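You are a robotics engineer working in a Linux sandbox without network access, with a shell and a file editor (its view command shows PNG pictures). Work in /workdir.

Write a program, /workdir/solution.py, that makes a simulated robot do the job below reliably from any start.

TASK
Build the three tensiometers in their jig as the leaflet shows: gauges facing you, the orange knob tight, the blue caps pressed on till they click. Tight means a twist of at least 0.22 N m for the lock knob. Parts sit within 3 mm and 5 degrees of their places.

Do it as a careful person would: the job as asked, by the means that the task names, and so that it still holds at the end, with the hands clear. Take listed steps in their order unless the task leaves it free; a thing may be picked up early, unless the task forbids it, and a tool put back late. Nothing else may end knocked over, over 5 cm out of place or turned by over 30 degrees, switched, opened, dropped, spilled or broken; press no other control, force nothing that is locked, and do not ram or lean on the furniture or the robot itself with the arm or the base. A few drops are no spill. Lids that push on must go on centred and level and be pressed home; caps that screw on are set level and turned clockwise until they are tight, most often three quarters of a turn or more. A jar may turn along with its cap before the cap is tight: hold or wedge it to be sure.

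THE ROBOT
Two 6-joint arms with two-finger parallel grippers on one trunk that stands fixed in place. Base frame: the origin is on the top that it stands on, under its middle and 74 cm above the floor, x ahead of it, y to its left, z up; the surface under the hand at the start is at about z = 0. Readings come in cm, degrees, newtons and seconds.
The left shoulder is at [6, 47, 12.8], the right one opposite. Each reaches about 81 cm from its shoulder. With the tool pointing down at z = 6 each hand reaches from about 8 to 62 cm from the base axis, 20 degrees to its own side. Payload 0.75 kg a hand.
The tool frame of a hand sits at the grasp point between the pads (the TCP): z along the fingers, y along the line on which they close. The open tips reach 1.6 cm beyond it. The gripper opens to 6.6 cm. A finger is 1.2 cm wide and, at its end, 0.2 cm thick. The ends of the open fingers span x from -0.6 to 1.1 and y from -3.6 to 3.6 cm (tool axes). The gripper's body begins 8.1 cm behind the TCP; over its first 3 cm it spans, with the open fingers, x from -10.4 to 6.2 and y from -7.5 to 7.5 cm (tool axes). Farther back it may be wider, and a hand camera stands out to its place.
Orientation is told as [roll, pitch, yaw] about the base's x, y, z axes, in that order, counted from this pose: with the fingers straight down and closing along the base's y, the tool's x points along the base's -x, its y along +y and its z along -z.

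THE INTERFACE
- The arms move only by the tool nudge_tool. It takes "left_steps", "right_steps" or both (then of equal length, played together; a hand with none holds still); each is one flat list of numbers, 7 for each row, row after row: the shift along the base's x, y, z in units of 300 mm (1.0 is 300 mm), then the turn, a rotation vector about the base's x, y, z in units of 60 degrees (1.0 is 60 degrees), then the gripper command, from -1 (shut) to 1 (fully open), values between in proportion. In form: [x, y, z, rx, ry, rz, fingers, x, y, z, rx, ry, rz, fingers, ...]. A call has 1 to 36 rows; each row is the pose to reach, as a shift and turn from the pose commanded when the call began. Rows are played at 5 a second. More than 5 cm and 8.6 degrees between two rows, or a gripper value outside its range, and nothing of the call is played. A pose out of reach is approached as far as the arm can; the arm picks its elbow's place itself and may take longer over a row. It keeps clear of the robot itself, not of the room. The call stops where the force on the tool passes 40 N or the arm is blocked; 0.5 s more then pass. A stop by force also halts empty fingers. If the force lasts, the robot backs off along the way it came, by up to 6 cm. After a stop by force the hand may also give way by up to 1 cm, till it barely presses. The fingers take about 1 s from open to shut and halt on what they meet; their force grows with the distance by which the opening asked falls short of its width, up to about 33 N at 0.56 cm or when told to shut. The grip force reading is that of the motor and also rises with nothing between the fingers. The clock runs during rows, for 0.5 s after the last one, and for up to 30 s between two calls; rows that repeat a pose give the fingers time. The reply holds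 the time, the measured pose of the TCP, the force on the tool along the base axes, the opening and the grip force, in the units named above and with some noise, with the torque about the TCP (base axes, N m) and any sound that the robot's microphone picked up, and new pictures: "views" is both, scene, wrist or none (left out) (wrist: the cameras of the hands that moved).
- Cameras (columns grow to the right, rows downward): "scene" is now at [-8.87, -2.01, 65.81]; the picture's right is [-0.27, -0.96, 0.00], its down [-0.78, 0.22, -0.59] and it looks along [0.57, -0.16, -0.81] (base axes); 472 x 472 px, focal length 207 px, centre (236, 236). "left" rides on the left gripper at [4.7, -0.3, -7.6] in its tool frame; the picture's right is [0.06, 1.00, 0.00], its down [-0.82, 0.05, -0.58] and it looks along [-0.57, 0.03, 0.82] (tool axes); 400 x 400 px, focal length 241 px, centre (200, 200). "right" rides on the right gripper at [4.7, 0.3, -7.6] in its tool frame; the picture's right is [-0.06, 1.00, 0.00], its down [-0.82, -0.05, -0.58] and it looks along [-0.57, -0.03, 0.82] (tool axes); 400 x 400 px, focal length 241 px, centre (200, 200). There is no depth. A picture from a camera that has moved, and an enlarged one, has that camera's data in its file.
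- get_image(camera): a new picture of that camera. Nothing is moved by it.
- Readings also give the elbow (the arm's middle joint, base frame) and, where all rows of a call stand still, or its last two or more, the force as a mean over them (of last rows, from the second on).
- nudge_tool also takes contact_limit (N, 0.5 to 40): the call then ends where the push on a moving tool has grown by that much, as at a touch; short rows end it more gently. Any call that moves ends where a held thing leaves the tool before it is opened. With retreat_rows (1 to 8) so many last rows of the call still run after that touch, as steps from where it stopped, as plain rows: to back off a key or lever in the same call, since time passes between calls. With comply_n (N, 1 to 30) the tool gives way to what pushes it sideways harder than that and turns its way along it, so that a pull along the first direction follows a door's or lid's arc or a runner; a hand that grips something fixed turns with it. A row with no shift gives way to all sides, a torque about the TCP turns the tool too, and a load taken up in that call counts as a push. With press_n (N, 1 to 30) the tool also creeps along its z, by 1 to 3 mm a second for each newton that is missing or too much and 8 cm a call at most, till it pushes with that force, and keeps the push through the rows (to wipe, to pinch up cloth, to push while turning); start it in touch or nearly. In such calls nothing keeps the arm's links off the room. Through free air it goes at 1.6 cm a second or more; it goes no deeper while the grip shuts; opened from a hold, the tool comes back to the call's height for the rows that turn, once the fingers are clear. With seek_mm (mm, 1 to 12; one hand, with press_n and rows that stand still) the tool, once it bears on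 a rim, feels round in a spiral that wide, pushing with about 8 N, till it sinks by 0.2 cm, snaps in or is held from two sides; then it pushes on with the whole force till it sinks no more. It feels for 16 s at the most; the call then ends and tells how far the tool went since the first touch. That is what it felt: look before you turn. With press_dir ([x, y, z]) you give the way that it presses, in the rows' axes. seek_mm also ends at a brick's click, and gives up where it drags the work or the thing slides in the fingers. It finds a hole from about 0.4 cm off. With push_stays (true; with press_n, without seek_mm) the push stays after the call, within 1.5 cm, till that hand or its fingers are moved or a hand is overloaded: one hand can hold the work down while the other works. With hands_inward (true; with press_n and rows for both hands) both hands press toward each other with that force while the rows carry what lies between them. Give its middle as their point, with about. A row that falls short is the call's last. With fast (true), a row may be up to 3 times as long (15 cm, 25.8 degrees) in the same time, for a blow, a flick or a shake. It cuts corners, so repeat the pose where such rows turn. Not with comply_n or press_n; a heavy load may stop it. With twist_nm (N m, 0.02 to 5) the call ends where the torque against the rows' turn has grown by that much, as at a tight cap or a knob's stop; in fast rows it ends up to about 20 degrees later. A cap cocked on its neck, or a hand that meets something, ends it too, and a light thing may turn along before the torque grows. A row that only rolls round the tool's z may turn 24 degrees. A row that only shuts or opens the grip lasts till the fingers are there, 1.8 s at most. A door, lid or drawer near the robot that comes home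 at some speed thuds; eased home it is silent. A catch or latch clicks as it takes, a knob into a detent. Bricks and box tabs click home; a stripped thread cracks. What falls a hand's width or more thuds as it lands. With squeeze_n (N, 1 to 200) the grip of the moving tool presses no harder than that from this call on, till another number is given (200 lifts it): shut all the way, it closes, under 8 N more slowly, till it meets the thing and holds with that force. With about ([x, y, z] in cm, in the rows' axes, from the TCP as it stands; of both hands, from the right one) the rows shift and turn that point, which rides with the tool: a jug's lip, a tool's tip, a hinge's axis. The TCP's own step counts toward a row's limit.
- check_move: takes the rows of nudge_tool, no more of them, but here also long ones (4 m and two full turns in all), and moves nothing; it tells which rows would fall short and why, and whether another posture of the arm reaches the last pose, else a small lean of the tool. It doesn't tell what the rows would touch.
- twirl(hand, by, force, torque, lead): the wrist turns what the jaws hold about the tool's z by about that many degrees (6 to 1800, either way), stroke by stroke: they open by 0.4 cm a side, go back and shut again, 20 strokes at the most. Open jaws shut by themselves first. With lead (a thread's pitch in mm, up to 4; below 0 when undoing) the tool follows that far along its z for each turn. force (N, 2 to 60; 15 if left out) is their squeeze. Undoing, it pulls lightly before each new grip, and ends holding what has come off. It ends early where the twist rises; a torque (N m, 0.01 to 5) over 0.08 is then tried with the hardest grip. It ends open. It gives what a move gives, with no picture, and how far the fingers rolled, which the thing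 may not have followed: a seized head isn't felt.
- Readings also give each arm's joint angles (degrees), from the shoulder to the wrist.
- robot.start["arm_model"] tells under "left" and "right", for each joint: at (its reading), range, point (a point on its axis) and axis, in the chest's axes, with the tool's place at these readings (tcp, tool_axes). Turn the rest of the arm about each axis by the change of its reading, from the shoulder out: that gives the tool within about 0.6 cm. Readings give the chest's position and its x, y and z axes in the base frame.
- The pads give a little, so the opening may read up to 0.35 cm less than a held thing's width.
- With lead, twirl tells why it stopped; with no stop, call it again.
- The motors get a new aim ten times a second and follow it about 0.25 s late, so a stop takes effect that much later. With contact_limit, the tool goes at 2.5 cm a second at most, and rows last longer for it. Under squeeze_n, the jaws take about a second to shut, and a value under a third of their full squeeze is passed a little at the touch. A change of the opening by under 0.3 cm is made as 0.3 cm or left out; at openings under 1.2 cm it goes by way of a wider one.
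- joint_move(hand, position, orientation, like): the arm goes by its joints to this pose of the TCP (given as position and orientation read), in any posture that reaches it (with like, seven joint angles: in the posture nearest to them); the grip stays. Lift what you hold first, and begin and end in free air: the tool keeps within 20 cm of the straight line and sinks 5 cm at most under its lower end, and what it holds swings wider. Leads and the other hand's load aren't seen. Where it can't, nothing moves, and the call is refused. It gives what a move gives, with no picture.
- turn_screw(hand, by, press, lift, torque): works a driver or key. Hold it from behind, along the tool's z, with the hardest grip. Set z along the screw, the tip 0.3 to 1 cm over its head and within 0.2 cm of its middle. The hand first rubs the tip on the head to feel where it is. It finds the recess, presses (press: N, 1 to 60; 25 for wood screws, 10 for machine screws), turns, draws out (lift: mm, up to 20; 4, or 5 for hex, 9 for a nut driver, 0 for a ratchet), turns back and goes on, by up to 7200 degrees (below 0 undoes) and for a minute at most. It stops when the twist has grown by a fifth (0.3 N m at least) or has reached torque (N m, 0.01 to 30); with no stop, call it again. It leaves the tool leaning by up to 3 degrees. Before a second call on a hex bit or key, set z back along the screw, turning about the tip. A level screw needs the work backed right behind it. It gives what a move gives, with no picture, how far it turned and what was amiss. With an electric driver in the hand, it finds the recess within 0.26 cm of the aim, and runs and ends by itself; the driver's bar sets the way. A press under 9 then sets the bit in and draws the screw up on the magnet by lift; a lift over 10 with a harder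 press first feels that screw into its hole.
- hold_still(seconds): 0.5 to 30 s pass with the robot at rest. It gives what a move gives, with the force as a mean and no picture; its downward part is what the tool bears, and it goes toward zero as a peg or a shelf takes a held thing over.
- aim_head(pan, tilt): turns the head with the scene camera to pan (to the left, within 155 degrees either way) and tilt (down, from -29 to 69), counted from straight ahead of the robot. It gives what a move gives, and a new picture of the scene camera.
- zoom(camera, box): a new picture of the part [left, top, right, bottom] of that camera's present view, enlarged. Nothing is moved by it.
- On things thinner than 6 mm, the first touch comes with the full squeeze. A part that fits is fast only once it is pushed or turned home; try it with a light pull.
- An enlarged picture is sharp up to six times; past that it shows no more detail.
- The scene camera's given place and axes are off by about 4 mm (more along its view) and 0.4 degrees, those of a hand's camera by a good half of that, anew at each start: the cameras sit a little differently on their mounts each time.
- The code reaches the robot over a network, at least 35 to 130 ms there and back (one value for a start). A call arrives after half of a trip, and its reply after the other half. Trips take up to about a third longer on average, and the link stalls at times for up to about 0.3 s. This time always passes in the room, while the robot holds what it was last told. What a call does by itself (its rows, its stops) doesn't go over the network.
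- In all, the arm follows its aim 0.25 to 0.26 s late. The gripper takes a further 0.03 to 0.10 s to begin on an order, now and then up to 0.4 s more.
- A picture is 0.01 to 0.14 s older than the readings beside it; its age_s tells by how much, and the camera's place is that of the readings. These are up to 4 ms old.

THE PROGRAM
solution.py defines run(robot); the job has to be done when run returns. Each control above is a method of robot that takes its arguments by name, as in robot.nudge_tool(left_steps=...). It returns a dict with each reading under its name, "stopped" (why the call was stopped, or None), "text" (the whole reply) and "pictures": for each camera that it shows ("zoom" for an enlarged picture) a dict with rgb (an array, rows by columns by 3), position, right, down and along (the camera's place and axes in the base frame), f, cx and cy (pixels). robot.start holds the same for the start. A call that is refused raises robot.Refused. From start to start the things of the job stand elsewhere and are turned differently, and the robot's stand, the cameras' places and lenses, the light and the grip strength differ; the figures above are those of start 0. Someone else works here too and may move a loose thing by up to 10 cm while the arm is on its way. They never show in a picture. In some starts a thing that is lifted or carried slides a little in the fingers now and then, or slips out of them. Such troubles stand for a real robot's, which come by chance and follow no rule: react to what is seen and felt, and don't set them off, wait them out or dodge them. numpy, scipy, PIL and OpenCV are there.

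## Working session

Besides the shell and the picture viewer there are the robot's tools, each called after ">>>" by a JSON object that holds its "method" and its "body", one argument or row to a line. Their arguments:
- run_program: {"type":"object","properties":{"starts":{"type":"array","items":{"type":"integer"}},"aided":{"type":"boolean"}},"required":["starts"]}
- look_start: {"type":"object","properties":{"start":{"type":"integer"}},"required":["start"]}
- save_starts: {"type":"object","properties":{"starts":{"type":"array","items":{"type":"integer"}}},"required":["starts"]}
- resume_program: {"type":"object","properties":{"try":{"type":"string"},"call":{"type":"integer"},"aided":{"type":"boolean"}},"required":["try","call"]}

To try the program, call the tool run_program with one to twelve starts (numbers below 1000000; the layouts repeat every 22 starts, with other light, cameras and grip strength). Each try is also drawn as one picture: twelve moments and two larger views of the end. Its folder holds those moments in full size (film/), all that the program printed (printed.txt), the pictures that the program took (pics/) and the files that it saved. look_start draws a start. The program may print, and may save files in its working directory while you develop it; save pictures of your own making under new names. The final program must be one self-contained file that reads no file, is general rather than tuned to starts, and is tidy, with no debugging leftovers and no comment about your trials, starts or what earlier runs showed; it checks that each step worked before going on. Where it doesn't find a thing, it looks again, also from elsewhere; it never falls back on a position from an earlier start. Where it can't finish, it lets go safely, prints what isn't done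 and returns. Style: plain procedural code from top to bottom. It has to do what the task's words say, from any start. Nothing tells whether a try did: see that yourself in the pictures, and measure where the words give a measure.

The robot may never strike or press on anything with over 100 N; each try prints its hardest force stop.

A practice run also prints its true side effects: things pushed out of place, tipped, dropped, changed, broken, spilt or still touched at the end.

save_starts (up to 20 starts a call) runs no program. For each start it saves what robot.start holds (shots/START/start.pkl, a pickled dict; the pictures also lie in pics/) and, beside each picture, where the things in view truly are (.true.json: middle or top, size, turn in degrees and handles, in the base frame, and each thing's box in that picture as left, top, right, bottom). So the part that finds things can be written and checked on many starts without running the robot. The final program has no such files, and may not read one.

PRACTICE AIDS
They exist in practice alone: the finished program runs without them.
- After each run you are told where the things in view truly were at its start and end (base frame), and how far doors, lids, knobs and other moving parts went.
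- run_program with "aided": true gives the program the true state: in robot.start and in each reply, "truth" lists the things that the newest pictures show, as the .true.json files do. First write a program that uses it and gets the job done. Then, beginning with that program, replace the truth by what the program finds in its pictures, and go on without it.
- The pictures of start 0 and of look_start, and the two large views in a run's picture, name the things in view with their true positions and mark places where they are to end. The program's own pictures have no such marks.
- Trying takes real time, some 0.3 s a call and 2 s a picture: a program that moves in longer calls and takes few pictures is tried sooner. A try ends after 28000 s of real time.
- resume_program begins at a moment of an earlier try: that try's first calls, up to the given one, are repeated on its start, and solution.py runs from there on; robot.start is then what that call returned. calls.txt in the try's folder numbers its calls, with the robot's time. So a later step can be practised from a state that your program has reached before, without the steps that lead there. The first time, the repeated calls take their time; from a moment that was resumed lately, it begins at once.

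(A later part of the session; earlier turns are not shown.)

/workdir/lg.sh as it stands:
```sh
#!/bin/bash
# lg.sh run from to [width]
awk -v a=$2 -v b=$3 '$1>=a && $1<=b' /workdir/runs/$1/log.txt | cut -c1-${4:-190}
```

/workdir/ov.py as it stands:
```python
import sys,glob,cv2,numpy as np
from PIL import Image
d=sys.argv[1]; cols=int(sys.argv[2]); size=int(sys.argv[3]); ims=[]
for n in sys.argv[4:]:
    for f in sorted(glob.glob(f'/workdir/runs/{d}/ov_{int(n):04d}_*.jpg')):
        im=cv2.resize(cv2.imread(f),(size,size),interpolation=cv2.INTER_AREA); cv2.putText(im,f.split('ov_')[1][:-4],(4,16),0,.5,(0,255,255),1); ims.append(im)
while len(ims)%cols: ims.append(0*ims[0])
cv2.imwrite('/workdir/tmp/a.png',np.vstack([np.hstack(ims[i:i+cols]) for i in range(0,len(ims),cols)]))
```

>>> {"method": "run_program", "body": {
  "starts": [66,68,70,77,78,80,81,82,83,84,85,87]
}}

```text
start 66: the program ran to its end; ended at 1279 s after 686 calls; force stops 0; side effects: none; picture: runs/042_start66/film.png
truly, at the start (base frame, cm): porous tip middle [26.5, 24.9, 4.9], turned 153.0 degrees; tensiometer shaft middle [31.2, 15.6, 5.4], turned 153.0 degrees; gauge head middle [40.6, -36.9, 4.4], turned -96.0 degrees; porous tip middle [23.7, 19.4, 4.9], turned 153.0 degrees; tensiometer shaft middle [28.4, 10.0, 6.4], turned 153.0 degrees; gauge head middle [38.3, -43.1, 4.4], turned -119.0 degrees; porous tip middle [20.9, 13.8, 4.9], turned 153.0 degrees; tensiometer shaft middle [34.0, 21.1, 7.4], turned 153.0 degrees; gauge head middle [35.9, -49.9, 4.4], turned -104.0 degrees; steady bar middle [15.5, -15.7, 0.6], turned -93.0 degrees; filler cap middle [20.2, -33.6, 0.9], turned -180.0 degrees; filler cap middle [24.8, -36.2, 0.9], turned -167.0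 degrees; filler cap middle [24.2, -44.7, 0.9], turned -178.0 degrees; lock knob middle [22.4, -54.6, 1.1], turned 167.0 degrees; shaft board middle [27.4, 17.5, 1.8], turned -117.0 degrees; gauge board middle [38.1, -43.2, 1.5], turned -110.0 degrees
truly, at the end (base frame, cm): porous tip middle [30.4, -4.5, 4.9], turned 120.0 degrees; tensiometer shaft middle [30.4, -4.5, 10.4], turned 121.0 degrees; gauge head middle [29.3, -4.5, 15.2], turned -89.0 degrees; porous tip middle [30.5, -12.0, 4.9], turned 164.0 degrees; tensiometer shaft middle [30.4, -12.0, 11.4], turned 149.0 degrees; gauge head middle [29.3, -12.0, 17.2], turned -91.0 degrees; porous tip middle [30.5, -19.5, 4.9], turned 56.0 degrees; tensiometer shaft middle [30.4, -19.5, 12.4], turned 32.0 degrees; gauge head middle [29.3, -19.6, 19.2], turned -89.0 degrees; steady bar middle [30.6, -12.1, 11.1], turned -90.0 degrees; filler cap middle [30.1, -12.0, 19.9], turned 133.0 degrees; filler cap middle [30.1, -19.5, 21.9], turned -179.0 degrees; filler cap middle [30.1, -4.5, 17.9], turned -69.0 degrees; lock knob middle [30.5, -25.5, 12.7], turned -72.0 degrees; gauge board middle [37.9, -43.2, 1.5], turned -110.0 degrees; leaflet middle [58.3, -48.1, 13.3], turned -92.0 degrees
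The three tensiometers are built.

start 68: the program ran to its end; ended at 1202 s after 671 calls; force stops 0; side effects: none; picture: runs/042_start68/film.png
truly, at the start (base frame, cm): porous tip middle [20.3, 25.6, 4.9], turned -177.0 degrees; tensiometer shaft middle [29.0, 19.8, 5.4], turned -177.0 degrees; gauge head middle [40.5, -38.6, 4.4], turned -83.0 degrees; porous tip middle [20.6, 19.4, 4.9], turned -177.0 degrees; tensiometer shaft middle [29.3, 13.6, 6.4], turned -177.0 degrees; gauge head middle [39.6, -45.2, 4.4], turned -106.0 degrees; porous tip middle [20.9, 13.2, 4.9], turned -177.0 degrees; tensiometer shaft middle [28.7, 26.0, 7.4], turned -177.0 degrees; gauge head middle [38.7, -52.4, 4.4], turned -91.0 degrees; steady bar middle [21.0, -10.5, 0.6], turned -96.0 degrees; filler cap middle [22.4, -32.2, 0.9], turned 163.0 degrees; filler cap middle [31.0, -36.2, 0.9], turned 160.0 degrees; filler cap middle [19.8, -40.5, 0.9], turned 162.0 degrees; lock knob middle [24.0, -49.9, 1.1], turned 153.0 degrees; shaft board middle [24.8, 19.6, 1.8], turned -87.0 degrees; gauge board middle [39.4, -45.3, 1.5], turned -97.0 degrees
truly, at the end (base frame, cm): porous tip middle [30.4, -4.5, 4.9], turned 163.0 degrees; tensiometer shaft middle [30.3, -4.5, 10.4], turned 120.0 degrees; gauge head middle [29.1, -4.5, 15.2], turned -90.0 degrees; porous tip middle [30.5, -12.0, 4.9], turned -88.0 degrees; tensiometer shaft middle [30.3, -12.0, 11.4], turned -95.0 degrees; gauge head middle [29.1, -12.0, 17.2], turned -90.0 degrees; porous tip middle [30.5, -19.5, 4.9], turned 45.0 degrees; tensiometer shaft middle [30.3, -19.5, 12.4], turned 58.0 degrees; gauge head middle [29.1, -19.4, 19.2], turned -90.0 degrees; steady bar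 middle [30.5, -12.1, 11.1], turned -90.0 degrees; filler cap middle [29.9, -19.4, 21.9], turned 175.0 degrees; filler cap middle [29.9, -12.0, 19.9], turned 102.0 degrees; filler cap middle [30.0, -4.5, 17.9], turned -46.0 degrees; lock knob middle [30.5, -25.5, 12.7], turned -157.0 degrees; gauge board middle [39.3, -45.3, 1.5], turned -97.0 degrees; leaflet middle [57.1, -47.0, 13.3], turned -90.0 degrees
The three tensiometers are built.

start 70: the program ran to its end; ended at 1112 s after 610 calls; force stops 0; side effects: none; picture: runs/042_start70/film.png
truly, at the start (base frame, cm): porous tip middle [28.1, 11.1, 4.9], turned 158.0 degrees; tensiometer shaft middle [33.6, 2.2, 5.4], turned 158.0 degrees; gauge head middle [37.5, -53.2, 4.4], turned -65.0 degrees; porous tip middle [25.8, 5.3, 4.9], turned 158.0 degrees; tensiometer shaft middle [31.3, -3.6, 6.4], turned 158.0 degrees; gauge head middle [38.7, -59.7, 4.4], turned -88.0 degrees; porous tip middle [23.5, -0.4, 4.9], turned 158.0 degrees; tensiometer shaft middle [35.9, 7.9, 7.4], turned 158.0 degrees; gauge head middle [40.1, -66.8, 4.4], turned -73.0 degrees; steady bar middle [24.9, -24.6, 0.6], turned -88.0 degrees; filler cap middle [27.5, -47.8, 0.9], turned 164.0 degrees; filler cap middle [21.7, -51.4, 0.9], turned 143.0 degrees; filler cap middle [26.8, -52.4, 0.9], turned -179.0 degrees; lock knob middle [18.9, -63.3, 1.1], turned -141.0 degrees; leaflet middle [56.6, -54.2, 13.3], turned -93.0 degrees; gauge board middle [38.5, -59.9, 1.5], turned -79.0 degrees
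truly, at the end (base frame, cm): porous tip middle [35.5, -19.5, 4.9], turned 166.0 degrees; tensiometer shaft middle [35.4, -19.5, 10.4], turned 132.0 degrees; gauge head middle [34.3, -19.5, 15.2], turned -91.0 degrees; porous tip middle [35.5, -27.0, 4.9], turned 119.0 degrees; tensiometer shaft middle [35.4, -27.0, 11.4], turned 134.0 degrees; gauge head middle [34.2, -27.0, 17.2], turned -91.0 degrees; porous tip middle [35.5, -34.5, 4.9], turned 74.0 degrees; tensiometer shaft middle [35.4, -34.5, 12.4], turned 103.0 degrees; gauge head middle [34.2, -34.5, 19.2], turned -90.0 degrees; steady bar middle [35.6, -27.1, 11.1], turned -90.0 degrees; filler cap middle [35.1, -19.5, 17.9], turned 163.0 degrees; filler cap middle [35.0, -34.6, 21.9], turned 163.0 degrees; filler cap middle [35.0, -27.0, 20.0], turned -171.0 degrees; lock knob middle [35.5, -40.5, 12.7], turned -39.0 degrees; gauge board middle [38.4, -59.8, 1.5], turned -79.0 degrees; leaflet middle [56.6, -54.2, 13.3], turned -93.0 degrees
The three tensiometers are built.

start 77: the program ran to its end; ended at 1287 s after 784 calls; force stops 0; side effects: none; picture: runs/042_start77/film.png
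truly, at the start (base frame, cm): porous tip middle [25.4, 25.3, 4.9], turned -160.0 degrees; tensiometer shaft middle [35.4, 22.3, 5.4], turned -160.0 degrees; gauge head middle [35.8, -33.3, 4.4], turned -75.0 degrees; porous tip middle [27.5, 19.5, 4.9], turned -160.0 degrees; tensiometer shaft middle [37.6, 16.5, 6.4], turned -160.0 degrees; gauge head middle [35.9, -39.9, 4.4], turned -98.0 degrees; porous tip middle [29.7, 13.6, 4.9], turned -160.0 degrees; tensiometer shaft middle [33.3, 28.2, 7.4], turned -160.0 degrees; gauge head middle [36.0, -47.1, 4.4], turned -83.0 degrees; steady bar middle [17.6, -8.1, 0.6], turned -81.0 degrees; filler cap middle [15.7, -32.0, 0.9], turned 163.0 degrees; filler cap middle [28.2, -39.9, 0.9], turned -175.0 degrees; filler cap middle [23.3, -32.2, 0.9], turned 165.0 degrees; lock knob middle [22.2, -53.4, 1.1], turned -176.0 degrees; shaft board middle [31.5, 20.9, 1.8], turned -70.0 degrees; gauge board middle [35.7, -40.0, 1.5], turned -89.0 degrees
truly, at the end (base frame, cm): porous tip middle [30.5, -4.5, 4.9], turned -179.0 degrees; tensiometer shaft middle [30.5, -4.5, 10.4], turned 121.0 degrees; gauge head middle [29.3, -4.5, 15.2], turned -91.0 degrees; porous tip middle [30.5, -12.0, 4.9], turned 78.0 degrees; tensiometer shaft middle [30.5, -11.9, 11.4], turned 151.0 degrees; gauge head middle [29.3, -11.9, 17.2], turned -91.0 degrees; porous tip middle [30.5, -19.5, 4.9], turned 90.0 degrees; tensiometer shaft middle [30.4, -19.5, 12.4], turned -75.0 degrees; gauge head middle [29.3, -19.4, 19.2], turned -90.0 degrees; steady bar middle [30.6, -12.0, 11.1], turned -90.0 degrees; filler cap middle [30.2, -11.9, 19.9], turned 124.0 degrees; filler cap middle [30.1, -19.4, 21.9], turned -174.0 degrees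; filler cap middle [30.1, -4.6, 17.9], turned -158.0 degrees; lock knob middle [30.5, -25.5, 12.7], turned -124.0 degrees; gauge board middle [35.5, -40.0, 1.5], turned -89.0 degrees; leaflet middle [56.4, -42.7, 13.3], turned -98.0 degrees
The three tensiometers are built.

start 78: the program ran to its end; ended at 1175 s after 638 calls; force stops 0; side effects: none; picture: runs/042_start78/film.png
truly, at the start (base frame, cm): porous tip middle [24.4, 23.3, 4.9], turned 154.0 degrees; tensiometer shaft middle [29.2, 14.1, 5.4], turned 154.0 degrees; gauge head middle [31.0, -44.3, 4.4], turned -56.0 degrees; porous tip middle [21.6, 17.8, 4.9], turned 154.0 degrees; tensiometer shaft middle [26.4, 8.5, 6.4], turned 154.0 degrees; gauge head middle [33.2, -50.6, 4.4], turned -79.0 degrees; porous tip middle [18.9, 12.2, 4.9], turned 154.0 degrees; tensiometer shaft middle [31.9, 19.6, 7.4], turned 154.0 degrees; gauge head middle [35.7, -57.4, 4.4], turned -64.0 degrees; steady bar middle [18.7, -18.2, 0.6], turned -80.0 degrees; filler cap middle [30.7, -36.3, 0.9], turned -159.0 degrees; filler cap middle [20.5, -38.2, 0.9], turned 161.0 degrees; filler cap middle [15.4, -37.6, 0.9], turned 144.0 degrees; lock knob middle [14.8, -56.5, 1.1], turned 169.0 degrees; shaft board middle [25.4, 15.9, 1.8], turned -116.0 degrees; leaflet middle [59.2, -42.1, 13.3], turned -79.0 degrees
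truly, at the end (base frame, cm): porous tip middle [30.4, -9.5, 4.9], turned 76.0 degrees; tensiometer shaft middle [30.4, -9.5, 10.4], turned 102.0 degrees; gauge head middle [29.3, -9.5, 15.2], turned -89.0 degrees; porous tip middle [30.5, -17.0, 4.9], turned -164.0 degrees; tensiometer shaft middle [30.4, -17.0, 11.4], turned 136.0 degrees; gauge head middle [29.3, -17.1, 17.2], turned -89.0 degrees; porous tip middle [30.5, -24.5, 4.9], turned 32.0 degrees; tensiometer shaft middle [30.4, -24.5, 12.4], turned -135.0 degrees; gauge head middle [29.2, -24.5, 19.2], turned -90.0 degrees; steady bar middle [30.5, -17.0, 11.1], turned -90.0 degrees; filler cap middle [30.1, -17.0, 20.0], turned 159.0 degrees; filler cap middle [30.1, -9.4, 17.9], turned -177.0 degrees; filler cap middle [30.0, -24.5, 22.0], turned 108.0 degrees; lock knob middle [30.5, -30.5, 12.7], turned -67.0 degrees; gauge board middle [32.9, -50.8, 1.5], turned -70.0 degrees; leaflet middle [59.2, -42.1, 13.3], turned -79.0 degrees
The three tensiometers are built.

start 80: the program ran to its end; ended at 1269 s after 733 calls; force stops 0; side effects: none; picture: runs/042_start80/film.png
truly, at the start (base frame, cm): porous tip middle [23.6, 23.1, 4.9], turned -143.0 degrees; tensiometer shaft middle [34.1, 23.2, 5.4], turned -143.0 degrees; gauge head middle [35.8, -35.8, 4.4], turned -81.0 degrees; porous tip middle [27.3, 18.1, 4.9], turned -143.0 degrees; tensiometer shaft middle [37.8, 18.2, 6.4], turned -143.0 degrees; gauge head middle [35.2, -42.3, 4.4], turned -104.0 degrees; porous tip middle [31.1, 13.1, 4.9], turned -143.0 degrees; tensiometer shaft middle [30.3, 28.1, 7.4], turned -143.0 degrees; gauge head middle [34.5, -49.6, 4.4], turned -89.0 degrees; steady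 bar middle [21.4, -10.3, 0.6], turned -90.0 degrees; filler cap middle [20.9, -30.8, 0.9], turned -166.0 degrees; filler cap middle [25.8, -36.2, 0.9], turned -167.0 degrees; filler cap middle [20.7, -39.0, 0.9], turned -176.0 degrees; lock knob middle [21.5, -48.6, 1.1], turned -142.0 degrees; shaft board middle [30.7, 20.6, 1.8], turned -53.0 degrees; gauge board middle [35.0, -42.5, 1.5], turned -95.0 degrees
truly, at the end (base frame, cm): porous tip middle [30.5, -4.5, 4.9], turned -165.0 degrees; tensiometer shaft middle [30.5, -4.5, 10.4], turned 120.0 degrees; gauge head middle [29.3, -4.5, 15.2], turned -90.0 degrees; porous tip middle [30.5, -12.0, 4.9], turned 59.0 degrees; tensiometer shaft middle [30.5, -12.0, 11.4], turned 165.0 degrees; gauge head middle [29.3, -12.0, 17.2], turned -89.0 degrees; porous tip middle [30.5, -19.5, 4.9], turned 150.0 degrees; tensiometer shaft middle [30.5, -19.5, 12.4], turned 89.0 degrees; gauge head middle [29.3, -19.5, 19.2], turned -91.0 degrees; steady bar middle [30.6, -12.0, 11.1], turned -90.0 degrees; filler cap middle [30.2, -4.5, 17.9], turned -130.0 degrees; filler cap middle [30.2, -12.0, 19.9], turned -179.0 degrees; filler cap middle [30.1, -19.5, 22.0], turned 172.0 degrees; lock knob middle [30.5, -25.5, 12.7], turned -101.0 degrees; gauge board middle [34.7, -42.5, 1.5], turned -95.0 degrees; leaflet middle [59.6, -42.4, 13.3], turned -90.0 degrees
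The three tensiometers are built.

start 81: the program ran to its end; ended at 1148 s after 642 calls; force stops 0; side effects: none; picture: runs/042_start81/film.png
truly, at the start (base frame, cm): porous tip middle [32.9, 28.4, 4.9], turned 153.0 degrees; tensiometer shaft middle [37.6, 19.0, 5.4], turned 153.0 degrees; gauge head middle [41.0, -29.6, 4.4], turned -80.0 degrees; porous tip middle [30.1, 22.9, 4.9], turned 153.0 degrees; tensiometer shaft middle [34.7, 13.5, 6.4], turned 153.0 degrees; gauge head middle [40.5, -36.2, 4.4], turned -103.0 degrees; porous tip middle [27.3, 17.4, 4.9], turned 153.0 degrees; tensiometer shaft middle [40.4, 24.6, 7.4], turned 153.0 degrees; gauge head middle [40.0, -43.4, 4.4], turned -88.0 degrees; steady bar middle [15.4, -14.0, 0.6], turned -111.0 degrees; filler cap middle [17.3, -33.4, 0.9], turned 160.0 degrees; filler cap middle [21.7, -38.4, 0.9], turned -180.0 degrees; filler cap middle [10.0, -33.5, 0.9], turned 148.0 degrees; lock knob middle [28.6, -41.6, 1.1], turned -166.0 degrees; shaft board middle [33.8, 21.0, 1.8], turned -117.0 degrees; gauge board middle [40.3, -36.3, 1.5], turned -94.0 degrees
truly, at the end (base frame, cm): porous tip middle [30.4, -4.5, 4.9], turned 106.0 degrees; tensiometer shaft middle [30.3, -4.5, 10.4], turned 121.0 degrees; gauge head middle [29.1, -4.5, 15.2], turned -90.0 degrees; porous tip middle [30.4, -12.0, 4.9], turned 164.0 degrees; tensiometer shaft middle [30.3, -12.0, 11.4], turned -179.0 degrees; gauge head middle [29.1, -12.1, 17.2], turned -90.0 degrees; porous tip middle [30.5, -19.5, 4.9], turned -107.0 degrees; tensiometer shaft middle [30.3, -19.5, 12.4], turned 14.0 degrees; gauge head middle [29.1, -19.5, 19.2], turned -90.0 degrees; steady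 bar middle [30.4, -12.1, 11.1], turned -90.0 degrees; filler cap middle [29.9, -4.5, 17.9], turned 68.0 degrees; filler cap middle [29.9, -12.1, 20.0], turned 164.0 degrees; filler cap middle [29.9, -19.5, 21.9], turned 79.0 degrees; lock knob middle [30.5, -25.5, 12.7], turned -159.0 degrees; gauge board middle [40.2, -36.3, 1.5], turned -94.0 degrees; leaflet middle [60.6, -43.4, 13.3], turned -95.0 degrees
The three tensiometers are built.

start 82: the program ran to its end; ended at 1187 s after 628 calls; force stops 0; side effects: none; picture: runs/042_start82/film.png
truly, at the start (base frame, cm): porous tip middle [28.6, 27.4, 4.9], turned 174.0 degrees; tensiometer shaft middle [36.3, 20.4, 5.4], turned 174.0 degrees; gauge head middle [39.6, -33.3, 4.4], turned -95.0 degrees; porous tip middle [27.9, 21.2, 4.9], turned 174.0 degrees; tensiometer shaft middle [35.7, 14.2, 6.4], turned 174.0 degrees; gauge head middle [37.4, -39.5, 4.4], turned -118.0 degrees; porous tip middle [27.3, 15.0, 4.9], turned 174.0 degrees; tensiometer shaft middle [36.9, 26.6, 7.4], turned 174.0 degrees; gauge head middle [34.9, -46.3, 4.4], turned -103.0 degrees; steady bar middle [20.5, -11.1, 0.6], turned -88.0 degrees; filler cap middle [11.0, -22.7, 0.9], turned -151.0 degrees; filler cap middle [11.0, -31.5, 0.9], turned -150.0 degrees; filler cap middle [23.7, -47.6, 0.9], turned 143.0 degrees; lock knob middle [25.3, -54.3, 1.1], turned 140.0 degrees; shaft board middle [32.1, 20.8, 1.8], turned -96.0 degrees; gauge board middle [37.1, -39.6, 1.5], turned -109.0 degrees
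truly, at the end (base frame, cm): porous tip middle [30.4, -4.5, 4.9], turned 135.0 degrees; tensiometer shaft middle [30.4, -4.5, 10.4], turned 120.0 degrees; gauge head middle [29.3, -4.5, 15.2], turned -90.0 degrees; porous tip middle [30.5, -12.0, 4.9], turned 76.0 degrees; tensiometer shaft middle [30.4, -12.0, 11.4], turned 121.0 degrees; gauge head middle [29.3, -12.0, 17.2], turned -89.0 degrees; porous tip middle [30.5, -19.5, 4.9], turned 45.0 degrees; tensiometer shaft middle [30.4, -19.5, 12.4], turned 29.0 degrees; gauge head middle [29.2, -19.6, 19.2], turned -90.0 degrees; steady bar middle [30.6, -12.1, 11.1], turned -90.0 degrees; filler cap middle [30.1, -12.0, 19.9], turned 115.0 degrees; filler cap middle [30.1, -19.6, 21.9], turned 171.0 degrees; filler cap middle [30.1, -4.5, 17.9], turned -48.0 degrees; lock knob middle [30.5, -25.5, 12.7], turned -171.0 degrees; gauge board middle [36.8, -39.7, 1.5], turned -109.0 degrees; leaflet middle [60.8, -38.8, 13.3], turned -92.0 degrees
The three tensiometers are built.

start 83: the program ran to its end; ended at 1156 s after 644 calls; force stops 0; side effects: none; picture: runs/042_start83/film.png
truly, at the start (base frame, cm): porous tip middle [21.4, 26.6, 4.9], turned 169.0 degrees; tensiometer shaft middle [28.4, 18.8, 5.4], turned 169.0 degrees; gauge head middle [37.6, -37.2, 4.4], turned -66.0 degrees; porous tip middle [20.2, 20.5, 4.9], turned 169.0 degrees; tensiometer shaft middle [27.2, 12.8, 6.4], turned 169.0 degrees; gauge head middle [38.7, -43.7, 4.4], turned -89.0 degrees; porous tip middle [19.0, 14.4, 4.9], turned 169.0 degrees; tensiometer shaft middle [29.7, 24.9, 7.4], turned 169.0 degrees; gauge head middle [39.9, -50.9, 4.4], turned -74.0 degrees; steady bar middle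 [19.4, -8.1, 0.6], turned -87.0 degrees; filler cap middle [15.8, -28.4, 0.9], turned 176.0 degrees; filler cap middle [9.4, -27.1, 0.9], turned 162.0 degrees; filler cap middle [21.3, -37.8, 0.9], turned -141.0 degrees; lock knob middle [19.0, -53.8, 1.1], turned -154.0 degrees; shaft board middle [24.3, 19.7, 1.8], turned -101.0 degrees; gauge board middle [38.5, -43.9, 1.5], turned -80.0 degrees
truly, at the end (base frame, cm): porous tip middle [30.5, -4.5, 4.9], turned 169.0 degrees; tensiometer shaft middle [30.5, -4.5, 10.4], turned 121.0 degrees; gauge head middle [29.3, -4.5, 15.2], turned -89.0 degrees; porous tip middle [30.5, -12.0, 4.9], turned 150.0 degrees; tensiometer shaft middle [30.4, -12.0, 11.4], turned 148.0 degrees; gauge head middle [29.3, -12.0, 17.2], turned -91.0 degrees; porous tip middle [30.5, -19.5, 4.9], turned 29.0 degrees; tensiometer shaft middle [30.5, -19.5, 12.4], turned -90.0 degrees; gauge head middle [29.3, -19.5, 19.2], turned -90.0 degrees; steady bar middle [30.6, -11.9, 11.1], turned -90.0 degrees; filler cap middle [30.1, -12.0, 19.9], turned 145.0 degrees; filler cap middle [30.1, -19.6, 22.0], turned 82.0 degrees; filler cap middle [30.1, -4.5, 17.9], turned 134.0 degrees; lock knob middle [30.5, -25.5, 12.7], turned -90.0 degrees; gauge board middle [38.4, -44.0, 1.5], turned -80.0 degrees; leaflet middle [58.6, -47.6, 13.3], turned -81.0 degrees
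The three tensiometers are built.

start 84: the program ran to its end; ended at 1159 s after 670 calls; force stops 0; side effects: none; picture: runs/042_start84/film.png
truly, at the start (base frame, cm): porous tip middle [18.5, 30.1, 4.9], turned -165.0 degrees; tensiometer shaft middle [28.2, 26.4, 5.4], turned -165.0 degrees; gauge head middle [31.6, -31.4, 4.4], turned -59.0 degrees; porous tip middle [20.1, 24.1, 4.9], turned -165.0 degrees; tensiometer shaft middle [29.9, 20.4, 6.4], turned -165.0 degrees; gauge head middle [33.5, -37.7, 4.4], turned -82.0 degrees; porous tip middle [21.8, 18.1, 4.9], turned -165.0 degrees; tensiometer shaft middle [26.6, 32.3, 7.4], turned -165.0 degrees; gauge head middle [35.5, -44.7, 4.4], turned -67.0 degrees; steady bar middle [14.0, -5.6, 0.6], turned -83.0 degrees; filler cap middle [14.7, -27.5, 0.9], turned -164.0 degrees; filler cap middle [15.4, -32.6, 0.9], turned 174.0 degrees; filler cap middle [3.0, -30.9, 0.9], turned 162.0 degrees; lock knob middle [22.0, -32.8, 1.1], turned -152.0 degrees; shaft board middle [24.2, 25.2, 1.8], turned -75.0 degrees; gauge board middle [33.3, -37.9, 1.5], turned -73.0 degrees
truly, at the end (base frame, cm): porous tip middle [25.4, 0.5, 4.9], turned 180.0 degrees; tensiometer shaft middle [25.4, 0.5, 10.4], turned -179.0 degrees; gauge head middle [24.2, 0.5, 15.2], turned -89.0 degrees; porous tip middle [25.4, -7.0, 4.9], turned -177.0 degrees; tensiometer shaft middle [25.4, -7.0, 11.4], turned -166.0 degrees; gauge head middle [24.2, -7.0, 17.2], turned -89.0 degrees; porous tip middle [25.5, -14.5, 4.9], turned -163.0 degrees; tensiometer shaft middle [25.4, -14.5, 12.4], turned -178.0 degrees; gauge head middle [24.2, -14.5, 19.2], turned -89.0 degrees; steady bar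 middle [25.5, -7.0, 11.1], turned -90.0 degrees; filler cap middle [25.1, -7.0, 19.9], turned 166.0 degrees; filler cap middle [25.0, 0.5, 18.0], turned -96.0 degrees; filler cap middle [25.0, -14.5, 22.0], turned 12.0 degrees; lock knob middle [25.5, -20.5, 12.7], turned -168.0 degrees; gauge board middle [33.1, -38.0, 1.5], turned -73.0 degrees; leaflet middle [54.5, -42.7, 13.3], turned -90.0 degrees
The three tensiometers are built.

start 85: the program ran to its end; ended at 1748 s after 1201 calls; force stops 0; side effects: tens head1 is still touched; picture: runs/042_start85/film.png
truly, at the start (base frame, cm): porous tip middle [29.4, 27.0, 4.9], turned -153.0 degrees; tensiometer shaft middle [39.7, 25.4, 5.4], turned -153.0 degrees; gauge head middle [33.3, -27.1, 4.4], turned -65.0 degrees; porous tip middle [32.3, 21.5, 4.9], turned -153.0 degrees; tensiometer shaft middle [42.6, 19.9, 6.4], turned -153.0 degrees; gauge head middle [34.6, -33.6, 4.4], turned -88.0 degrees; porous tip middle [35.1, 16.0, 4.9], turned -153.0 degrees; tensiometer shaft middle [36.9, 30.9, 7.4], turned -153.0 degrees; gauge head middle [36.0, -40.7, 4.4], turned -73.0 degrees; steady bar middle [12.9, -8.5, 0.6], turned -82.0 degrees; filler cap middle [11.3, -28.5, 0.9], turned 169.0 degrees; filler cap middle [13.6, -33.3, 0.9], turned 148.0 degrees; filler cap middle [25.2, -33.2, 0.9], turned -160.0 degrees; lock knob middle [22.0, -49.8, 1.1], turned 149.0 degrees; shaft board middle [36.0, 23.4, 1.8], turned -63.0 degrees; gauge board middle [34.4, -33.8, 1.5], turned -79.0 degrees
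truly, at the end (base frame, cm): porous tip middle [25.5, 0.5, 4.9], turned -158.0 degrees; tensiometer shaft middle [25.4, 0.5, 10.4], turned 127.0 degrees; gauge head middle [24.2, 0.5, 15.2], turned -90.0 degrees; porous tip middle [25.5, -7.0, 4.9], turned 134.0 degrees; tensiometer shaft middle [25.6, -7.0, 11.4], turned 135.0 degrees; gauge head middle [34.6, -33.8, 7.7], turned -88.0 degrees; porous tip middle [25.5, -14.5, 4.9], turned 76.0 degrees; tensiometer shaft middle [25.6, -14.5, 12.4], turned 136.0 degrees; gauge head middle [36.0, -40.9, 4.4], turned -73.0 degrees; steady bar middle [25.5, -6.9, 11.1], turned -90.0 degrees; filler cap middle [11.3, -28.5, 0.9], turned 169.0 degrees; filler cap middle [13.6, -33.3, 0.9], turned 148.0 degrees; filler cap middle [25.2, -33.2, 0.9], turned -160.0 degrees; lock knob middle [25.5, -20.5, 12.7], turned -165.0 degrees; gauge board middle [34.4, -34.0, 1.5], turned -79.0 degrees; leaflet middle [53.8, -41.6, 13.3], turned -91.0 degrees
call limit

start 87: the program ran to its end; ended at 1199 s after 673 calls; force stops 0; side effects: none; picture: runs/042_start87/film.png
truly, at the start (base frame, cm): porous tip middle [21.5, 35.4, 4.9], turned 165.0 degrees; tensiometer shaft middle [28.0, 27.2, 5.4], turned 165.0 degrees; gauge head middle [37.4, -27.8, 4.4], turned -83.0 degrees; porous tip middle [19.9, 29.4, 4.9], turned 165.0 degrees; tensiometer shaft middle [26.5, 21.2, 6.4], turned 165.0 degrees; gauge head middle [36.5, -34.4, 4.4], turned -106.0 degrees; porous tip middle [18.4, 23.4, 4.9], turned 165.0 degrees; tensiometer shaft middle [29.6, 33.2, 7.4], turned 165.0 degrees; gauge head middle [35.6, -41.6, 4.4], turned -91.0 degrees; steady bar middle [15.4, -4.1, 0.6], turned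 -93.0 degrees; filler cap middle [24.2, -22.0, 0.9], turned -165.0 degrees; filler cap middle [22.8, -16.6, 0.9], turned 179.0 degrees; filler cap middle [12.8, -31.2, 0.9], turned 154.0 degrees; lock knob middle [24.4, -38.0, 1.1], turned -160.0 degrees; shaft board middle [24.0, 28.3, 1.8], turned -105.0 degrees; gauge board middle [36.3, -34.5, 1.5], turned -97.0 degrees
truly, at the end (base frame, cm): porous tip middle [30.5, 5.5, 4.9], turned 113.0 degrees; tensiometer shaft middle [30.4, 5.5, 10.4], turned 107.0 degrees; gauge head middle [29.2, 5.4, 15.2], turned -90.0 degrees; porous tip middle [30.5, -2.0, 4.9], turned 179.0 degrees; tensiometer shaft middle [30.4, -2.0, 11.4], turned 150.0 degrees; gauge head middle [29.2, -2.0, 17.2], turned -91.0 degrees; porous tip middle [30.5, -9.5, 4.9], turned -151.0 degrees; tensiometer shaft middle [30.4, -9.5, 12.4], turned 121.0 degrees; gauge head middle [29.2, -9.5, 19.2], turned -90.0 degrees; steady bar middle [30.5, -2.0, 11.1], turned -90.0 degrees; filler cap middle [30.0, 5.5, 17.9], turned -100.0 degrees; filler cap middle [30.1, -9.5, 21.9], turned -159.0 degrees; filler cap middle [30.1, -2.0, 19.9], turned 34.0 degrees; lock knob middle [30.5, -15.5, 12.7], turned -164.0 degrees; gauge board middle [36.2, -34.5, 1.5], turned -97.0 degrees; leaflet middle [54.6, -40.0, 13.3], turned -88.0 degrees
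The three tensiometers are built.
```

```bash
cd /workdir; for r in runs/042_*; do echo "== $r: $(grep -h 'SLIDE\|NOTICED\|False\|none\|RELAY\|LOCATE' $r/log.txt | cut -c1-70 | head -14 | tr '\n' ';')"; done | cut -c1-900
```

```text
== runs/042_start66: 39 SLIDE tip 0 1.10;199 LINE_UP ['green shaft'] False;292 TAKE ['knob'] False;299 LOCATE ['knob'] True;528 SLIDE head 1 1.10;
== runs/042_start68: 138 SLIDE red shaft 1.20;577 SLIDE cap 0 0.60;
== runs/042_start70: 98 SLIDE tip 2 1.20;264 SLIDE knob 0.60;
== runs/042_start77: 56 LINE_UP ['tip 0'] False;328 SLIDE green shaft 1.20;334 NOTICED green shaft [-0.22 -0.21 -1.16 -1.1   1.09 -0.01];654 SLIDE head 2 1.20;
== runs/042_start78: 
== runs/042_start80: 288 SLIDE bar 0.50;293 TAKE ['bar'] False;300 LOCATE ['bar'] True;
== runs/042_start81: 70 SLIDE tip 1 0.70;165 SLIDE yellow shaft 1.20;173 NOTICED yellow shaft [ 0.13  0.04 -1.2  -0.37 -1.18  0.02];443 SLIDE head 0 0.90;
== runs/042_start82: 
== runs/042_start83: 
== runs/042_start84: 
== runs/042_start85: 566 INSERT ['head 0'] False;578 LOCATE ['head 0'] True;697 INSERT ['head 0'] False;709 LOCATE ['head 0'] True;816 INSERT ['head 0'] False;828 LOCATE ['head 0'] True;957 INSERT ['head 0'] False;969 LOCATE ['head 0'] True;1108 INSERT ['head 0'] False;1123 LOCATE ['head 0'] True;1164 CHECK ['left', 'head 0'] False;1164 STRAIGHTEN ['head 0'] False;
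== runs/042_start87: 235 TAKE ['bar'] False;242 LOCATE ['bar'] True;
```

```bash
cd /workdir && grep -n "CHECKPOINT" runs/042_start85/log.txt | tail -5; awk '/CHECKPOINT head 1/{f=1} f' runs/042_start85/log.txt | head -75 | cut -c1-190
```

```text
300:229 CHECKPOINT bar 229
360:281 CHECKPOINT knob 281
508:442 CHECKPOINT head 0 442
1341:1164 CHECKPOINT head 0 1164
1378:1192 CHECKPOINT head 1 1192
1192 CHECKPOINT head 1 1192
1192 PLAN head 1 right at [ 36.48 -32.82   1.57] tilt 0 (head 4 lean 15 z 5.9) (head 1 lean 15 z 18.9) spin 0 w 3.00
1193 travel left True t 1737.60 q [  0. -19.  95.  -4.  92.  -2.] miss [-0.06 -0.06  0.03]
1194 fingers right 4.80 4.75 0.10
1195 travel right True t 1741.70 q [ 28.   5. 114. -10.  50.  29.] miss [-0.   0.1 -0. ]
1196 look right gauge board + 0.94,0.90 d0.26 | head 1 + 0.77,0.87 d0.04 | head 2 + 0.81,0.91 d0.02 
1197   move r  miss [ 0.   -0.02 -0.01] 0.3deg push None F [0.3, 1.4, 2.6]  gap 4.75
1198 look right gauge board + 0.93,0.92 d0.05 | head 1 + 0.76,0.85 d0.04 
1199   move r  miss [ 0.04 -0.02  0.06] 0.2deg push None F [0.6, 0.6, 3.1]  gap 4.75
1200 fingers right 0 2.88 26.50
1200 TAKE ['head 1'] True
1201   move r  miss [-0.05 -0.   -0.17] 0.5deg push 0.00 F [0.0, 1.3, -4.9] h -9.67 gap 2.88
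1201 LIFT ['head 1'] True
```

```bash
cd /workdir && ./lg.sh 042_start85 442 490 190; ./lg.sh 042_start85 1123 1192 150 | grep -v "  move.*None"
```

```text
442 look scene jig + 0.77,1.00 d0.04 | knob + 0.79,0.97 d0.02 
442 CHECK ['right', 'knob'] True
442 TIGHTEN [] True
442 CHECKPOINT head 0 442
442 PLAN head 0 right at [ 34.99 -25.9    1.58] tilt 0 (head 41 lean 15 z 5.9) (head 16 lean 15 z 16.9) spin 0 w 3.00
443 fingers right 4.80 4.80 0.10
444 travel right True t 851.20 q [ 35.   8. 110.   1.  49.  -8.] miss [-0.01  0.04 -0.06]
445 look right gauge board + 0.90,0.85 d0.08 | head 0 + 0.76,0.87 d0.10 | head 1 + 0.82,0.81 d0.03 
446   move r  miss [0.01 0.03 0.01] 0.2deg push None F [1.5, -0.4, 3.1]  gap 4.80
447 look right gauge board + 0.89,0.83 d0.05 | head 0 + 0.76,0.85 d0.05 
448   move r  miss [0.08 0.03 0.07] 0.3deg push None F [-0.5, -0.3, 2.4]  gap 4.80
449 fingers right 0 2.86 26.00
449 TAKE ['head 0'] True
450   move r  miss [-0.08 -0.13 -0.17] 0.4deg push 0.00 F [0.8, 0.2, -4.0] h -7.60 gap 2.86
450 LIFT ['head 0'] True
451 travel right True t 862.30 q [ 72.  38.  44. -14.  91.  55.] miss [-0.26 -0.05 -0.06]
452 look right jig + 0.76,1.00 d0.09 | red shaft ? | head 0 + 0.66,0.89 d0.08 
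453 look scene jig + 0.76,0.99 d0.02 | red shaft + 0.69,0.80 d0.33 | head 0 + 0.84,1.00 d0.05 
454   move r  miss [ 0.21  0.04 -0.13] 0.2deg push None F [3.8, 11.0, 1.4] h 2.37 gap 2.86
455 look right jig + 0.79,0.94 d0.05 | red shaft NO 0.63,0.12 d0.00 | head 0 + 0.60,0.89 d0.01 
456   move r  miss [ 0.08  0.01 -0.09] 0.3deg push None F [4.0, 10.9, 1.7] h 1.81 gap 2.86
457   move r  miss [-0.02 -0.13 -0.01] 0.3deg push None F [0.7, 1.9, -2.6] h 1.89 gap 2.86
458   move r  miss [-0.01  0.02  0.12] 0.3deg push None F [-2.8, -8.8, -2.5] h 2.02 gap 2.86
458 LINE_UP ['head 0'] True
459   move r  miss [0.01 0.03 0.08] 0.4deg push 0.00 F [0.3, 1.2, 2.3] h 1.75 gap 2.86
460   move r  miss [0.09 0.15 0.23] 0.6deg push 0.00 F [1.5, 4.3, 5.0] h 1.63 gap 2.86
461   move r  miss [0.06 0.16 0.32] 0.8deg push 2.50 F [1.1, 0.1, 7.2] h 1.60 gap 2.86
462   move r  miss [0.03 0.1  0.33] 0.5deg push 5.00 F [0.4, 0.6, 8.9] h 1.58 gap 2.86
463 LOWER ['head 0'] 1.58
464   move r  miss [-0.01 -0.06 -0.27] 0.3deg push 0.00 F [-2.8, -6.7, -3.5] h 2.48 gap 2.86
464 LIFT ['head 0'] True
465 look right jig + 0.81,0.94 d0.06 | red shaft ? | head 0 + 0.65,0.89 d0.09 
466 look scene jig + 0.78,0.98 d0.01 | red shaft + 0.83,0.80 d0.09 | head 0 + 0.86,1.00 d0.02 
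467   move r  miss [-0.11 -0.01 -0.01] 0.2deg push None F [-3.0, -8.9, -4.5] h 2.49 gap 2.86
468 look right jig + 0.78,1.00 d0.02 | red shaft ? | head 0 + 0.60,0.92 d0.01 
469   move r  miss [-0.04  0.09  0.01] 0.5deg push None F [-0.1, 2.1, 2.9] h 1.91 gap 2.86
470   move r  miss [ 0.04 -0.26 -0.23] 0.8deg push None F [-2.4, -7.7, -1.8] h 1.67 gap 2.86
471   move r  miss [ 0.04 -0.03 -0.1 ] 0.3deg push None F [3.3, 7.8, 0.3] h 1.80 gap 2.86
471 LINE_UP ['head 0'] True
472   move r  miss [-0.09  0.2   0.33] 0.5deg push 0.00 F [3.0, 9.9, 1.9] h 1.79 gap 2.86
473   move r  miss [0.1  0.17 0.18] 0.4deg push 2.50 F [3.2, 9.2, 3.1] h 1.62 gap 2.86
474   move r  miss [-0.02  0.24  0.37] 0.8deg push 0.50 F [1.7, 9.4, 3.2] h 1.64 gap 2.86
475   move r  miss [0.11 0.1  0.34] 0.6deg push 3.17 F [1.6, 2.0, 5.3] h 1.63 gap 2.86
476   move r  miss [0.19 0.08 0.32] 0.6deg push 5.00 F [1.0, 5.2, 10.0] h 1.60 gap 2.86
477 LOWER ['head 0'] 1.60
478   move r  miss [0.04 0.09 0.16] 0.1deg push 0.00 F [-3.5, -9.6, -3.5] h 2.97 gap 2.86
478 LIFT ['head 0'] True
479 look right jig + 0.80,1.00 d0.04 | red shaft ? | head 0 + 0.66,0.89 d0.00 
480 look scene jig + 0.78,0.97 d0.01 | red shaft + 0.83,0.76 d0.04 | head 0 + 0.87,1.00 d0.03 
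481   move r  miss [ 0.01  0.04 -0.12] 0.3deg push None F [0.0, 0.3, 0.0] h 2.38 gap 2.86
482 look right jig + 0.77,1.00 d0.05 | red shaft ? | head 0 + 0.61,0.92 d0.01 
483   move r  miss [0.07 0.06 0.12] 0.3deg push None F [0.6, 0.7, 1.4] h 2.02 gap 2.86
484   move r  miss [ 0.02 -0.    0.11] 0.2deg push None F [-0.8, -4.0, -1.5] h 2.01 gap 2.86
484 LINE_UP ['head 0'] True
485   move r  miss [-0.13  0.16  0.09] 0.4deg push 0.00 F [-0.6, -1.2, 1.5] h 1.75 gap 2.86
486   move r  miss [0.02 0.15 0.26] 0.4deg push 0.00 F [1.8, 6.8, 1.2] h 1.66 gap 2.86
487   move r  miss [0.11 0.11 0.33] 0.6deg push 2.50 F [3.0, 9.1, 4.0] h 1.64 gap 2.86
488   move r  miss [0.23 0.04 0.32] 0.5deg push 5.00 F [1.7, 3.3, 9.9] h 1.61 gap 2.86
489 LOWER ['head 0'] 1.61
490   move r  miss [-0.02 -0.07  0.1 ] 0.1deg push 0.00 F [-2.4, -8.6, -4.3] h 2.91 gap 2.86
490 LIFT ['head 0'] True
1123 SIGHT right camera head 0 181 1.92 [ 35.1 -26.2   2.3] t32 y32; 0.73 [ 27.9 -20.2  13.5] t90 y152;
1123 ADOPT head 0 True [ 35.06 -26.16   2.32] tilt 32 yaw 32 fit 0.82 col 0.87
1123 FIND_AGAIN ['head 0'] True
1123 LOCATE ['head 0'] True
1123 PLAN head 0 right at [ 35.06 -26.16   2.32] tilt 32 (head -173 lean 17 z 6.1) (head 166 lean 30 z 16.2) spin -30 w 3.00
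1124 fingers right 4.80 4.77 0.10
1125 travel right True t 1639.30 q [  45.   20.   92.  -13.   82. -139.] miss [ 0.04 -0.06  0.13]
1126 look right head 0 + 0.72,1.00 d0.12 
1128 look right head 0 + 0.70,1.00 d0.05 
1130 fingers right 0 2.86 25.80
1130 TAKE ['head 0'] True
1131   move r  miss [ 0.   -0.06 -0.21] 0.4deg push 0.00 F [0.3, 0.1, -5.3] h -6.42 gap 2.86
1131 LIFT ['head 0'] True
1132 travel right True t 1652.40 q [ 57.  39.  49.  28.  89. -80.] miss [-0.02  0.14 -0.19]
1133 look right jig + 0.80,1.00 d0.12 | red shaft + 0.82,1.00 d0.38 | head 0 + 0.65,1.00 d0.11 
1134 look scene jig + 0.77,0.99 d0.01 | red shaft + 0.56,0.81 d0.18 | head 0 + 0.66,0.96 d0.21 
1137 look right jig + 0.82,1.00 d0.08 | red shaft + 0.52,1.00 d0.07 | head 0 + 0.67,1.00 d0.05 
1138 LINE_UP ['head 0'] True
1139   move r  miss [ 0.14 -0.08 -0.09] 0.2deg push 0.00 F [7.3, 7.0, 0.3] h 1.44 gap 2.86
1140   move r  miss [ 0.11 -0.07  0.3 ] 0.3deg push 0.00 F [3.9, 5.1, 0.7] h 1.39 gap 2.86
1141   move r  miss [ 0.1  -0.08 -0.03] 0.2deg push 2.50 F [3.8, 4.5, 0.7] h 1.00 gap 2.86
1142   move r  miss [-0.04 -0.02 -0.19] 0.2deg push 0.50 F [1.2, 1.2, 2.0] h 0.22 gap 2.86
1143   move r  miss [-0.09  0.12  0.37] 0.5deg push 0.00 F [1.1, -1.4, 6.7] h 0.23 gap 2.86
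1144   move r  miss [-0.09  0.16  0.36] 0.7deg push 2.50 F [0.8, -0.3, 8.8] h 0.22 gap 2.86
1145   move r  miss [-0.07  0.16  0.35] 0.6deg push 5.00 F [0.9, 0.2, 10.1] h 0.21 gap 2.86
1146 LOWER ['head 0'] 0.21
1147 fingers right 4.80 4.75 0.10
1148 INSERT ['head 0'] True
1149 look right jig + 0.81,0.67 d0.05 | head 0 + 0.83,1.00 d0.15 
1150 look scene jig + 0.78,0.99 d0.01 | head 0 + 0.76,1.00 d0.03 
1150 CHECK ['right', 'head 0'] True
1150 FIT head 0 True [ -0.05   0.04   0.19  -1.93  -3.95 -30.8 ] t 1670.90
1151 travel right True t 1677.80 q [  0. -19.  96.  -2.  96.  -0.] miss [0.04 0.14 0.01]
1152 fingers left 4.80 4.84 0.00
1153 travel left True t 1684.90 q [-70.  26.  65.   4.  70. -27.] miss [-0.09 -0.05  0.49]
1154 look left jig + 0.74,1.00 d0.09 | bar + 0.79,0.87 d0.07 | head 0 + 0.74,0.90 d0.10 
1156 look left jig + 0.78,1.00 d0.02 | head 0 + 0.76,0.94 d0.02 
1158 fingers left 0 2.86 25.60
1158 TAKE ['head 0'] True
1159 look left head 0 + 0.72,0.97 d0.13 
1160   move l  miss [0.01 0.01 0.03] 0.1deg push 0.00 F [-1.4, 6.9, -1.3] h 0.25 gap 2.86
1161 fingers left 4.80 4.75 0.00
1163 look left jig + 0.73,0.96 d0.03 | head 0 + 0.78,0.92 d0.12 
1164 look scene jig + 0.80,0.98 d0.02 | head 0 + 0.82,1.00 d0.03 
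1164 CHECK ['left', 'head 0'] False
1164 STRAIGHTEN ['head 0'] False
1164 CHECKPOINT head 0 1164
1164 PLAN head 0 left at [25.78  1.14 12.55] tilt 4 (head -14 lean 19 z 16.9) (head -14 lean 15 z 16.6) spin 0 w 3.00
1165 fingers left 4.80 4.75 0.10
1166 travel left True t 1700.90 q [-73.  31.  57.  12.  80. -62.] miss [ 0.07  0.01 -0.07]
1167 look left jig + 0.70,1.00 d0.02 | bar + 0.89,0.79 d0.06 | green shaft + 0.77,0.50 d0.01 | head 0 + 0.81,0.90 d0.02 | tip 1 + 0.76,0.83 d0.01 | ti
1169 look left jig + 0.76,1.00 d0.02 | head 0 + 0.78,0.88 d0.02 
1171 fingers left 0 2.86 26.30
1171 TAKE ['head 0'] True
1172   move l  miss [-0.11  0.07 -0.07] 0.6deg push 0.00 F [0.4, 0.1, -2.8] h 3.41 gap 2.86
1172 LIFT ['head 0'] True
1173 travel left True t 1709.30 q [-71.  34.  52.   8.  85. -59.] miss [ 0.04  0.13 -0.1 ]
1174 look left jig + 0.78,1.00 d0.01 | red shaft ? | head 0 + 0.69,0.88 d0.28 
1175 look scene jig + 0.77,0.99 d0.03 | red shaft + 0.74,0.87 d0.13 | head 0 + 0.86,1.00 d0.01 
1177 look left jig + 0.77,1.00 d0.02 | red shaft NO 0.51,0.25 d0.07 | head 0 + 0.61,0.91 d0.01 
1180 LINE_UP ['head 0'] True
1181   move l  miss [0.02 0.02 0.02] 0.2deg push 0.00 F [2.6, -9.3, 1.0] h 1.52 gap 2.86
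1182   move l  miss [0.05 0.02 0.07] 0.2deg push 0.00 F [3.2, -8.1, 1.6] h 1.24 gap 2.86
1183   move l  miss [ 0.11  0.06 -0.01] 0.2deg push 0.00 F [1.6, -1.8, 1.7] h 0.88 gap 2.86
1184   move l  miss [0.1  0.06 0.06] 0.3deg push 0.00 F [0.9, -0.6, 1.7] h 0.34 gap 2.86
1185   move l  miss [ 0.02 -0.07  0.37] 0.3deg push 0.00 F [2.5, -8.7, 3.7] h 0.23 gap 2.86
1186   move l  miss [ 0.05 -0.07  0.34] 0.4deg push 2.50 F [-1.2, 4.1, 6.2] h 0.20 gap 2.86
1187   move l  miss [ 0.08 -0.12  0.34] 0.6deg push 5.00 F [0.9, -3.6, 11.6] h 0.20 gap 2.86
1188 LOWER ['head 0'] 0.20
1189 fingers left 4.80 4.75 0.00
1190 INSERT ['head 0'] True
1191 look left jig + 0.63,1.00 d0.05 | head 0 + 0.79,0.92 d0.29 
1192 look scene jig + 0.78,0.99 d0.01 | head 0 + 0.84,0.97 d0.02 
1192 CHECK ['left', 'head 0'] True
1192 FIT head 0 True [-0.15  0.02  0.21 -0.13 -3.71 -0.14] t 1728.70
1192 STRAIGHTEN ['head 0'] True
1192 CHECKPOINT head 1 1192
1192 PLAN head 1 right at [ 36.48 -32.82   1.57] tilt 0 (head 4 lean 15 z 5.9) (head 1 lean 15 z 18.9) spin 0 w 3.00
```

```bash
cd /workdir && python3 ov.py 042_start85 3 520 452 453 455 466 1133 1134; ./lg.sh 042_start85 229 281 170 | grep -v "  move.*None" | tail -32
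```

```text
253   move r  miss [ 0.   -0.    0.01] 0.2deg push 0.00 F [-1.0, 0.4, 1.4] h 5.80 gap 3.96
254   move r  miss [0.04 0.04 0.01] 0.3deg push 0.00 F [-1.0, -0.7, 0.7] h 5.47 gap 3.96
255   move r  miss [ 0.05 -0.01  0.04] 0.2deg push 0.00 F [0.9, 0.2, 1.0] h 5.15 gap 3.96
256   move r  miss [ 0.09 -0.01 -0.  ] 0.2deg push 0.00 F [0.6, 0.9, 0.6] h 4.80 gap 3.96
257   move r  miss [ 0.05 -0.03  0.07] 0.2deg push 0.00 F [0.8, 0.4, 0.8] h 4.52 gap 3.96
258   move r  miss [0.11 0.03 0.11] 0.2deg push 0.00 F [-0.4, 0.1, 0.8] h 4.28 gap 3.96
259   move r  miss [0.1  0.03 0.06] 0.2deg push 0.00 F [0.6, 0.4, 0.8] h 3.99 gap 3.96
260   move r  miss [0.08 0.02 0.04] 0.3deg push 0.00 F [0.5, 0.2, 1.0] h 3.68 gap 3.96
261   move r  miss [0.06 0.05 0.03] 0.2deg push 0.00 F [0.3, 0.5, 0.9] h 3.36 gap 3.96
262   move r  miss [0.08 0.06 0.1 ] 0.2deg push 0.00 F [0.4, 0.7, 0.4] h 3.11 gap 3.96
263   move r  miss [0.06 0.04 0.05] 0.2deg push 0.00 F [0.1, 0.1, 0.9] h 2.81 gap 3.96
264   move r  miss [0.05 0.05 0.06] 0.2deg push 0.00 F [0.9, 0.1, 1.7] h 2.52 gap 3.96
265   move r  miss [-0.02  0.05  0.03] 0.2deg push 0.00 F [-0.5, 0.6, 0.7] h 2.20 gap 3.96
266   move r  miss [-0.04  0.05  0.08] 0.1deg push 0.00 F [-0.3, 1.0, 0.8] h 1.93 gap 3.96
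267   move r  miss [-0.02  0.08  0.11] 0.2deg push 0.00 F [-0.5, 1.2, 1.6] h 1.69 gap 3.96
268   move r  miss [-0.05  0.09  0.25] 0.4deg push 0.00 F [-0.9, -1.4, 3.0] h 1.59 gap 3.96
269   move r  miss [-0.04  0.11  0.14] 0.4deg push 2.50 F [-0.6, -1.2, 3.6] h 1.38 gap 3.96
270   move r  miss [-0.03  0.08  0.19] 0.3deg push 0.50 F [0.2, 0.4, 2.2] h 1.22 gap 3.96
271   move r  miss [-0.03  0.07  0.3 ] 0.2deg push 0.00 F [-1.6, -1.7, 3.4] h 1.17 gap 3.96
272   move r  miss [-0.05 -0.05 -0.17] 0.2deg push 2.50 F [-1.1, 0.4, 1.3] h 0.65 gap 3.96
273   move r  miss [-0.07  0.03  0.05] 0.2deg push 0.50 F [-1.0, -0.2, 2.7] h 0.35 gap 3.96
274   move r  miss [-0.08  0.09  0.14] 0.2deg push 0.00 F [-1.0, 1.5, 1.6] h 0.14 gap 3.96
275   move r  miss [-0.07  0.09  0.14] 0.2deg push 0.00 F [0.3, 1.1, 2.8] h -0.00 gap 3.96
276 LOWER ['bar'] -0.00
277   move r  miss [-0.27 -0.   -0.03] 0.5deg push 0.00 F [-5.3, -5.7, -1.8] h -0.05 gap 3.96
278 fingers right 5.80 5.85 0.00
279 INSERT ['bar'] True
280 look right jig + 0.97,1.00 d0.22 | bar + 0.95,0.96 d0.12 
281 look scene jig + 0.81,0.99 d0.01 | bar + 0.94,0.86 d0.07 
281 CHECK ['right', 'bar'] True
281 FIT bar True [ 0.1   0.08 -0.05 -0.07  0.07  0.09] t 436.90
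281 CHECKPOINT knob 281
```

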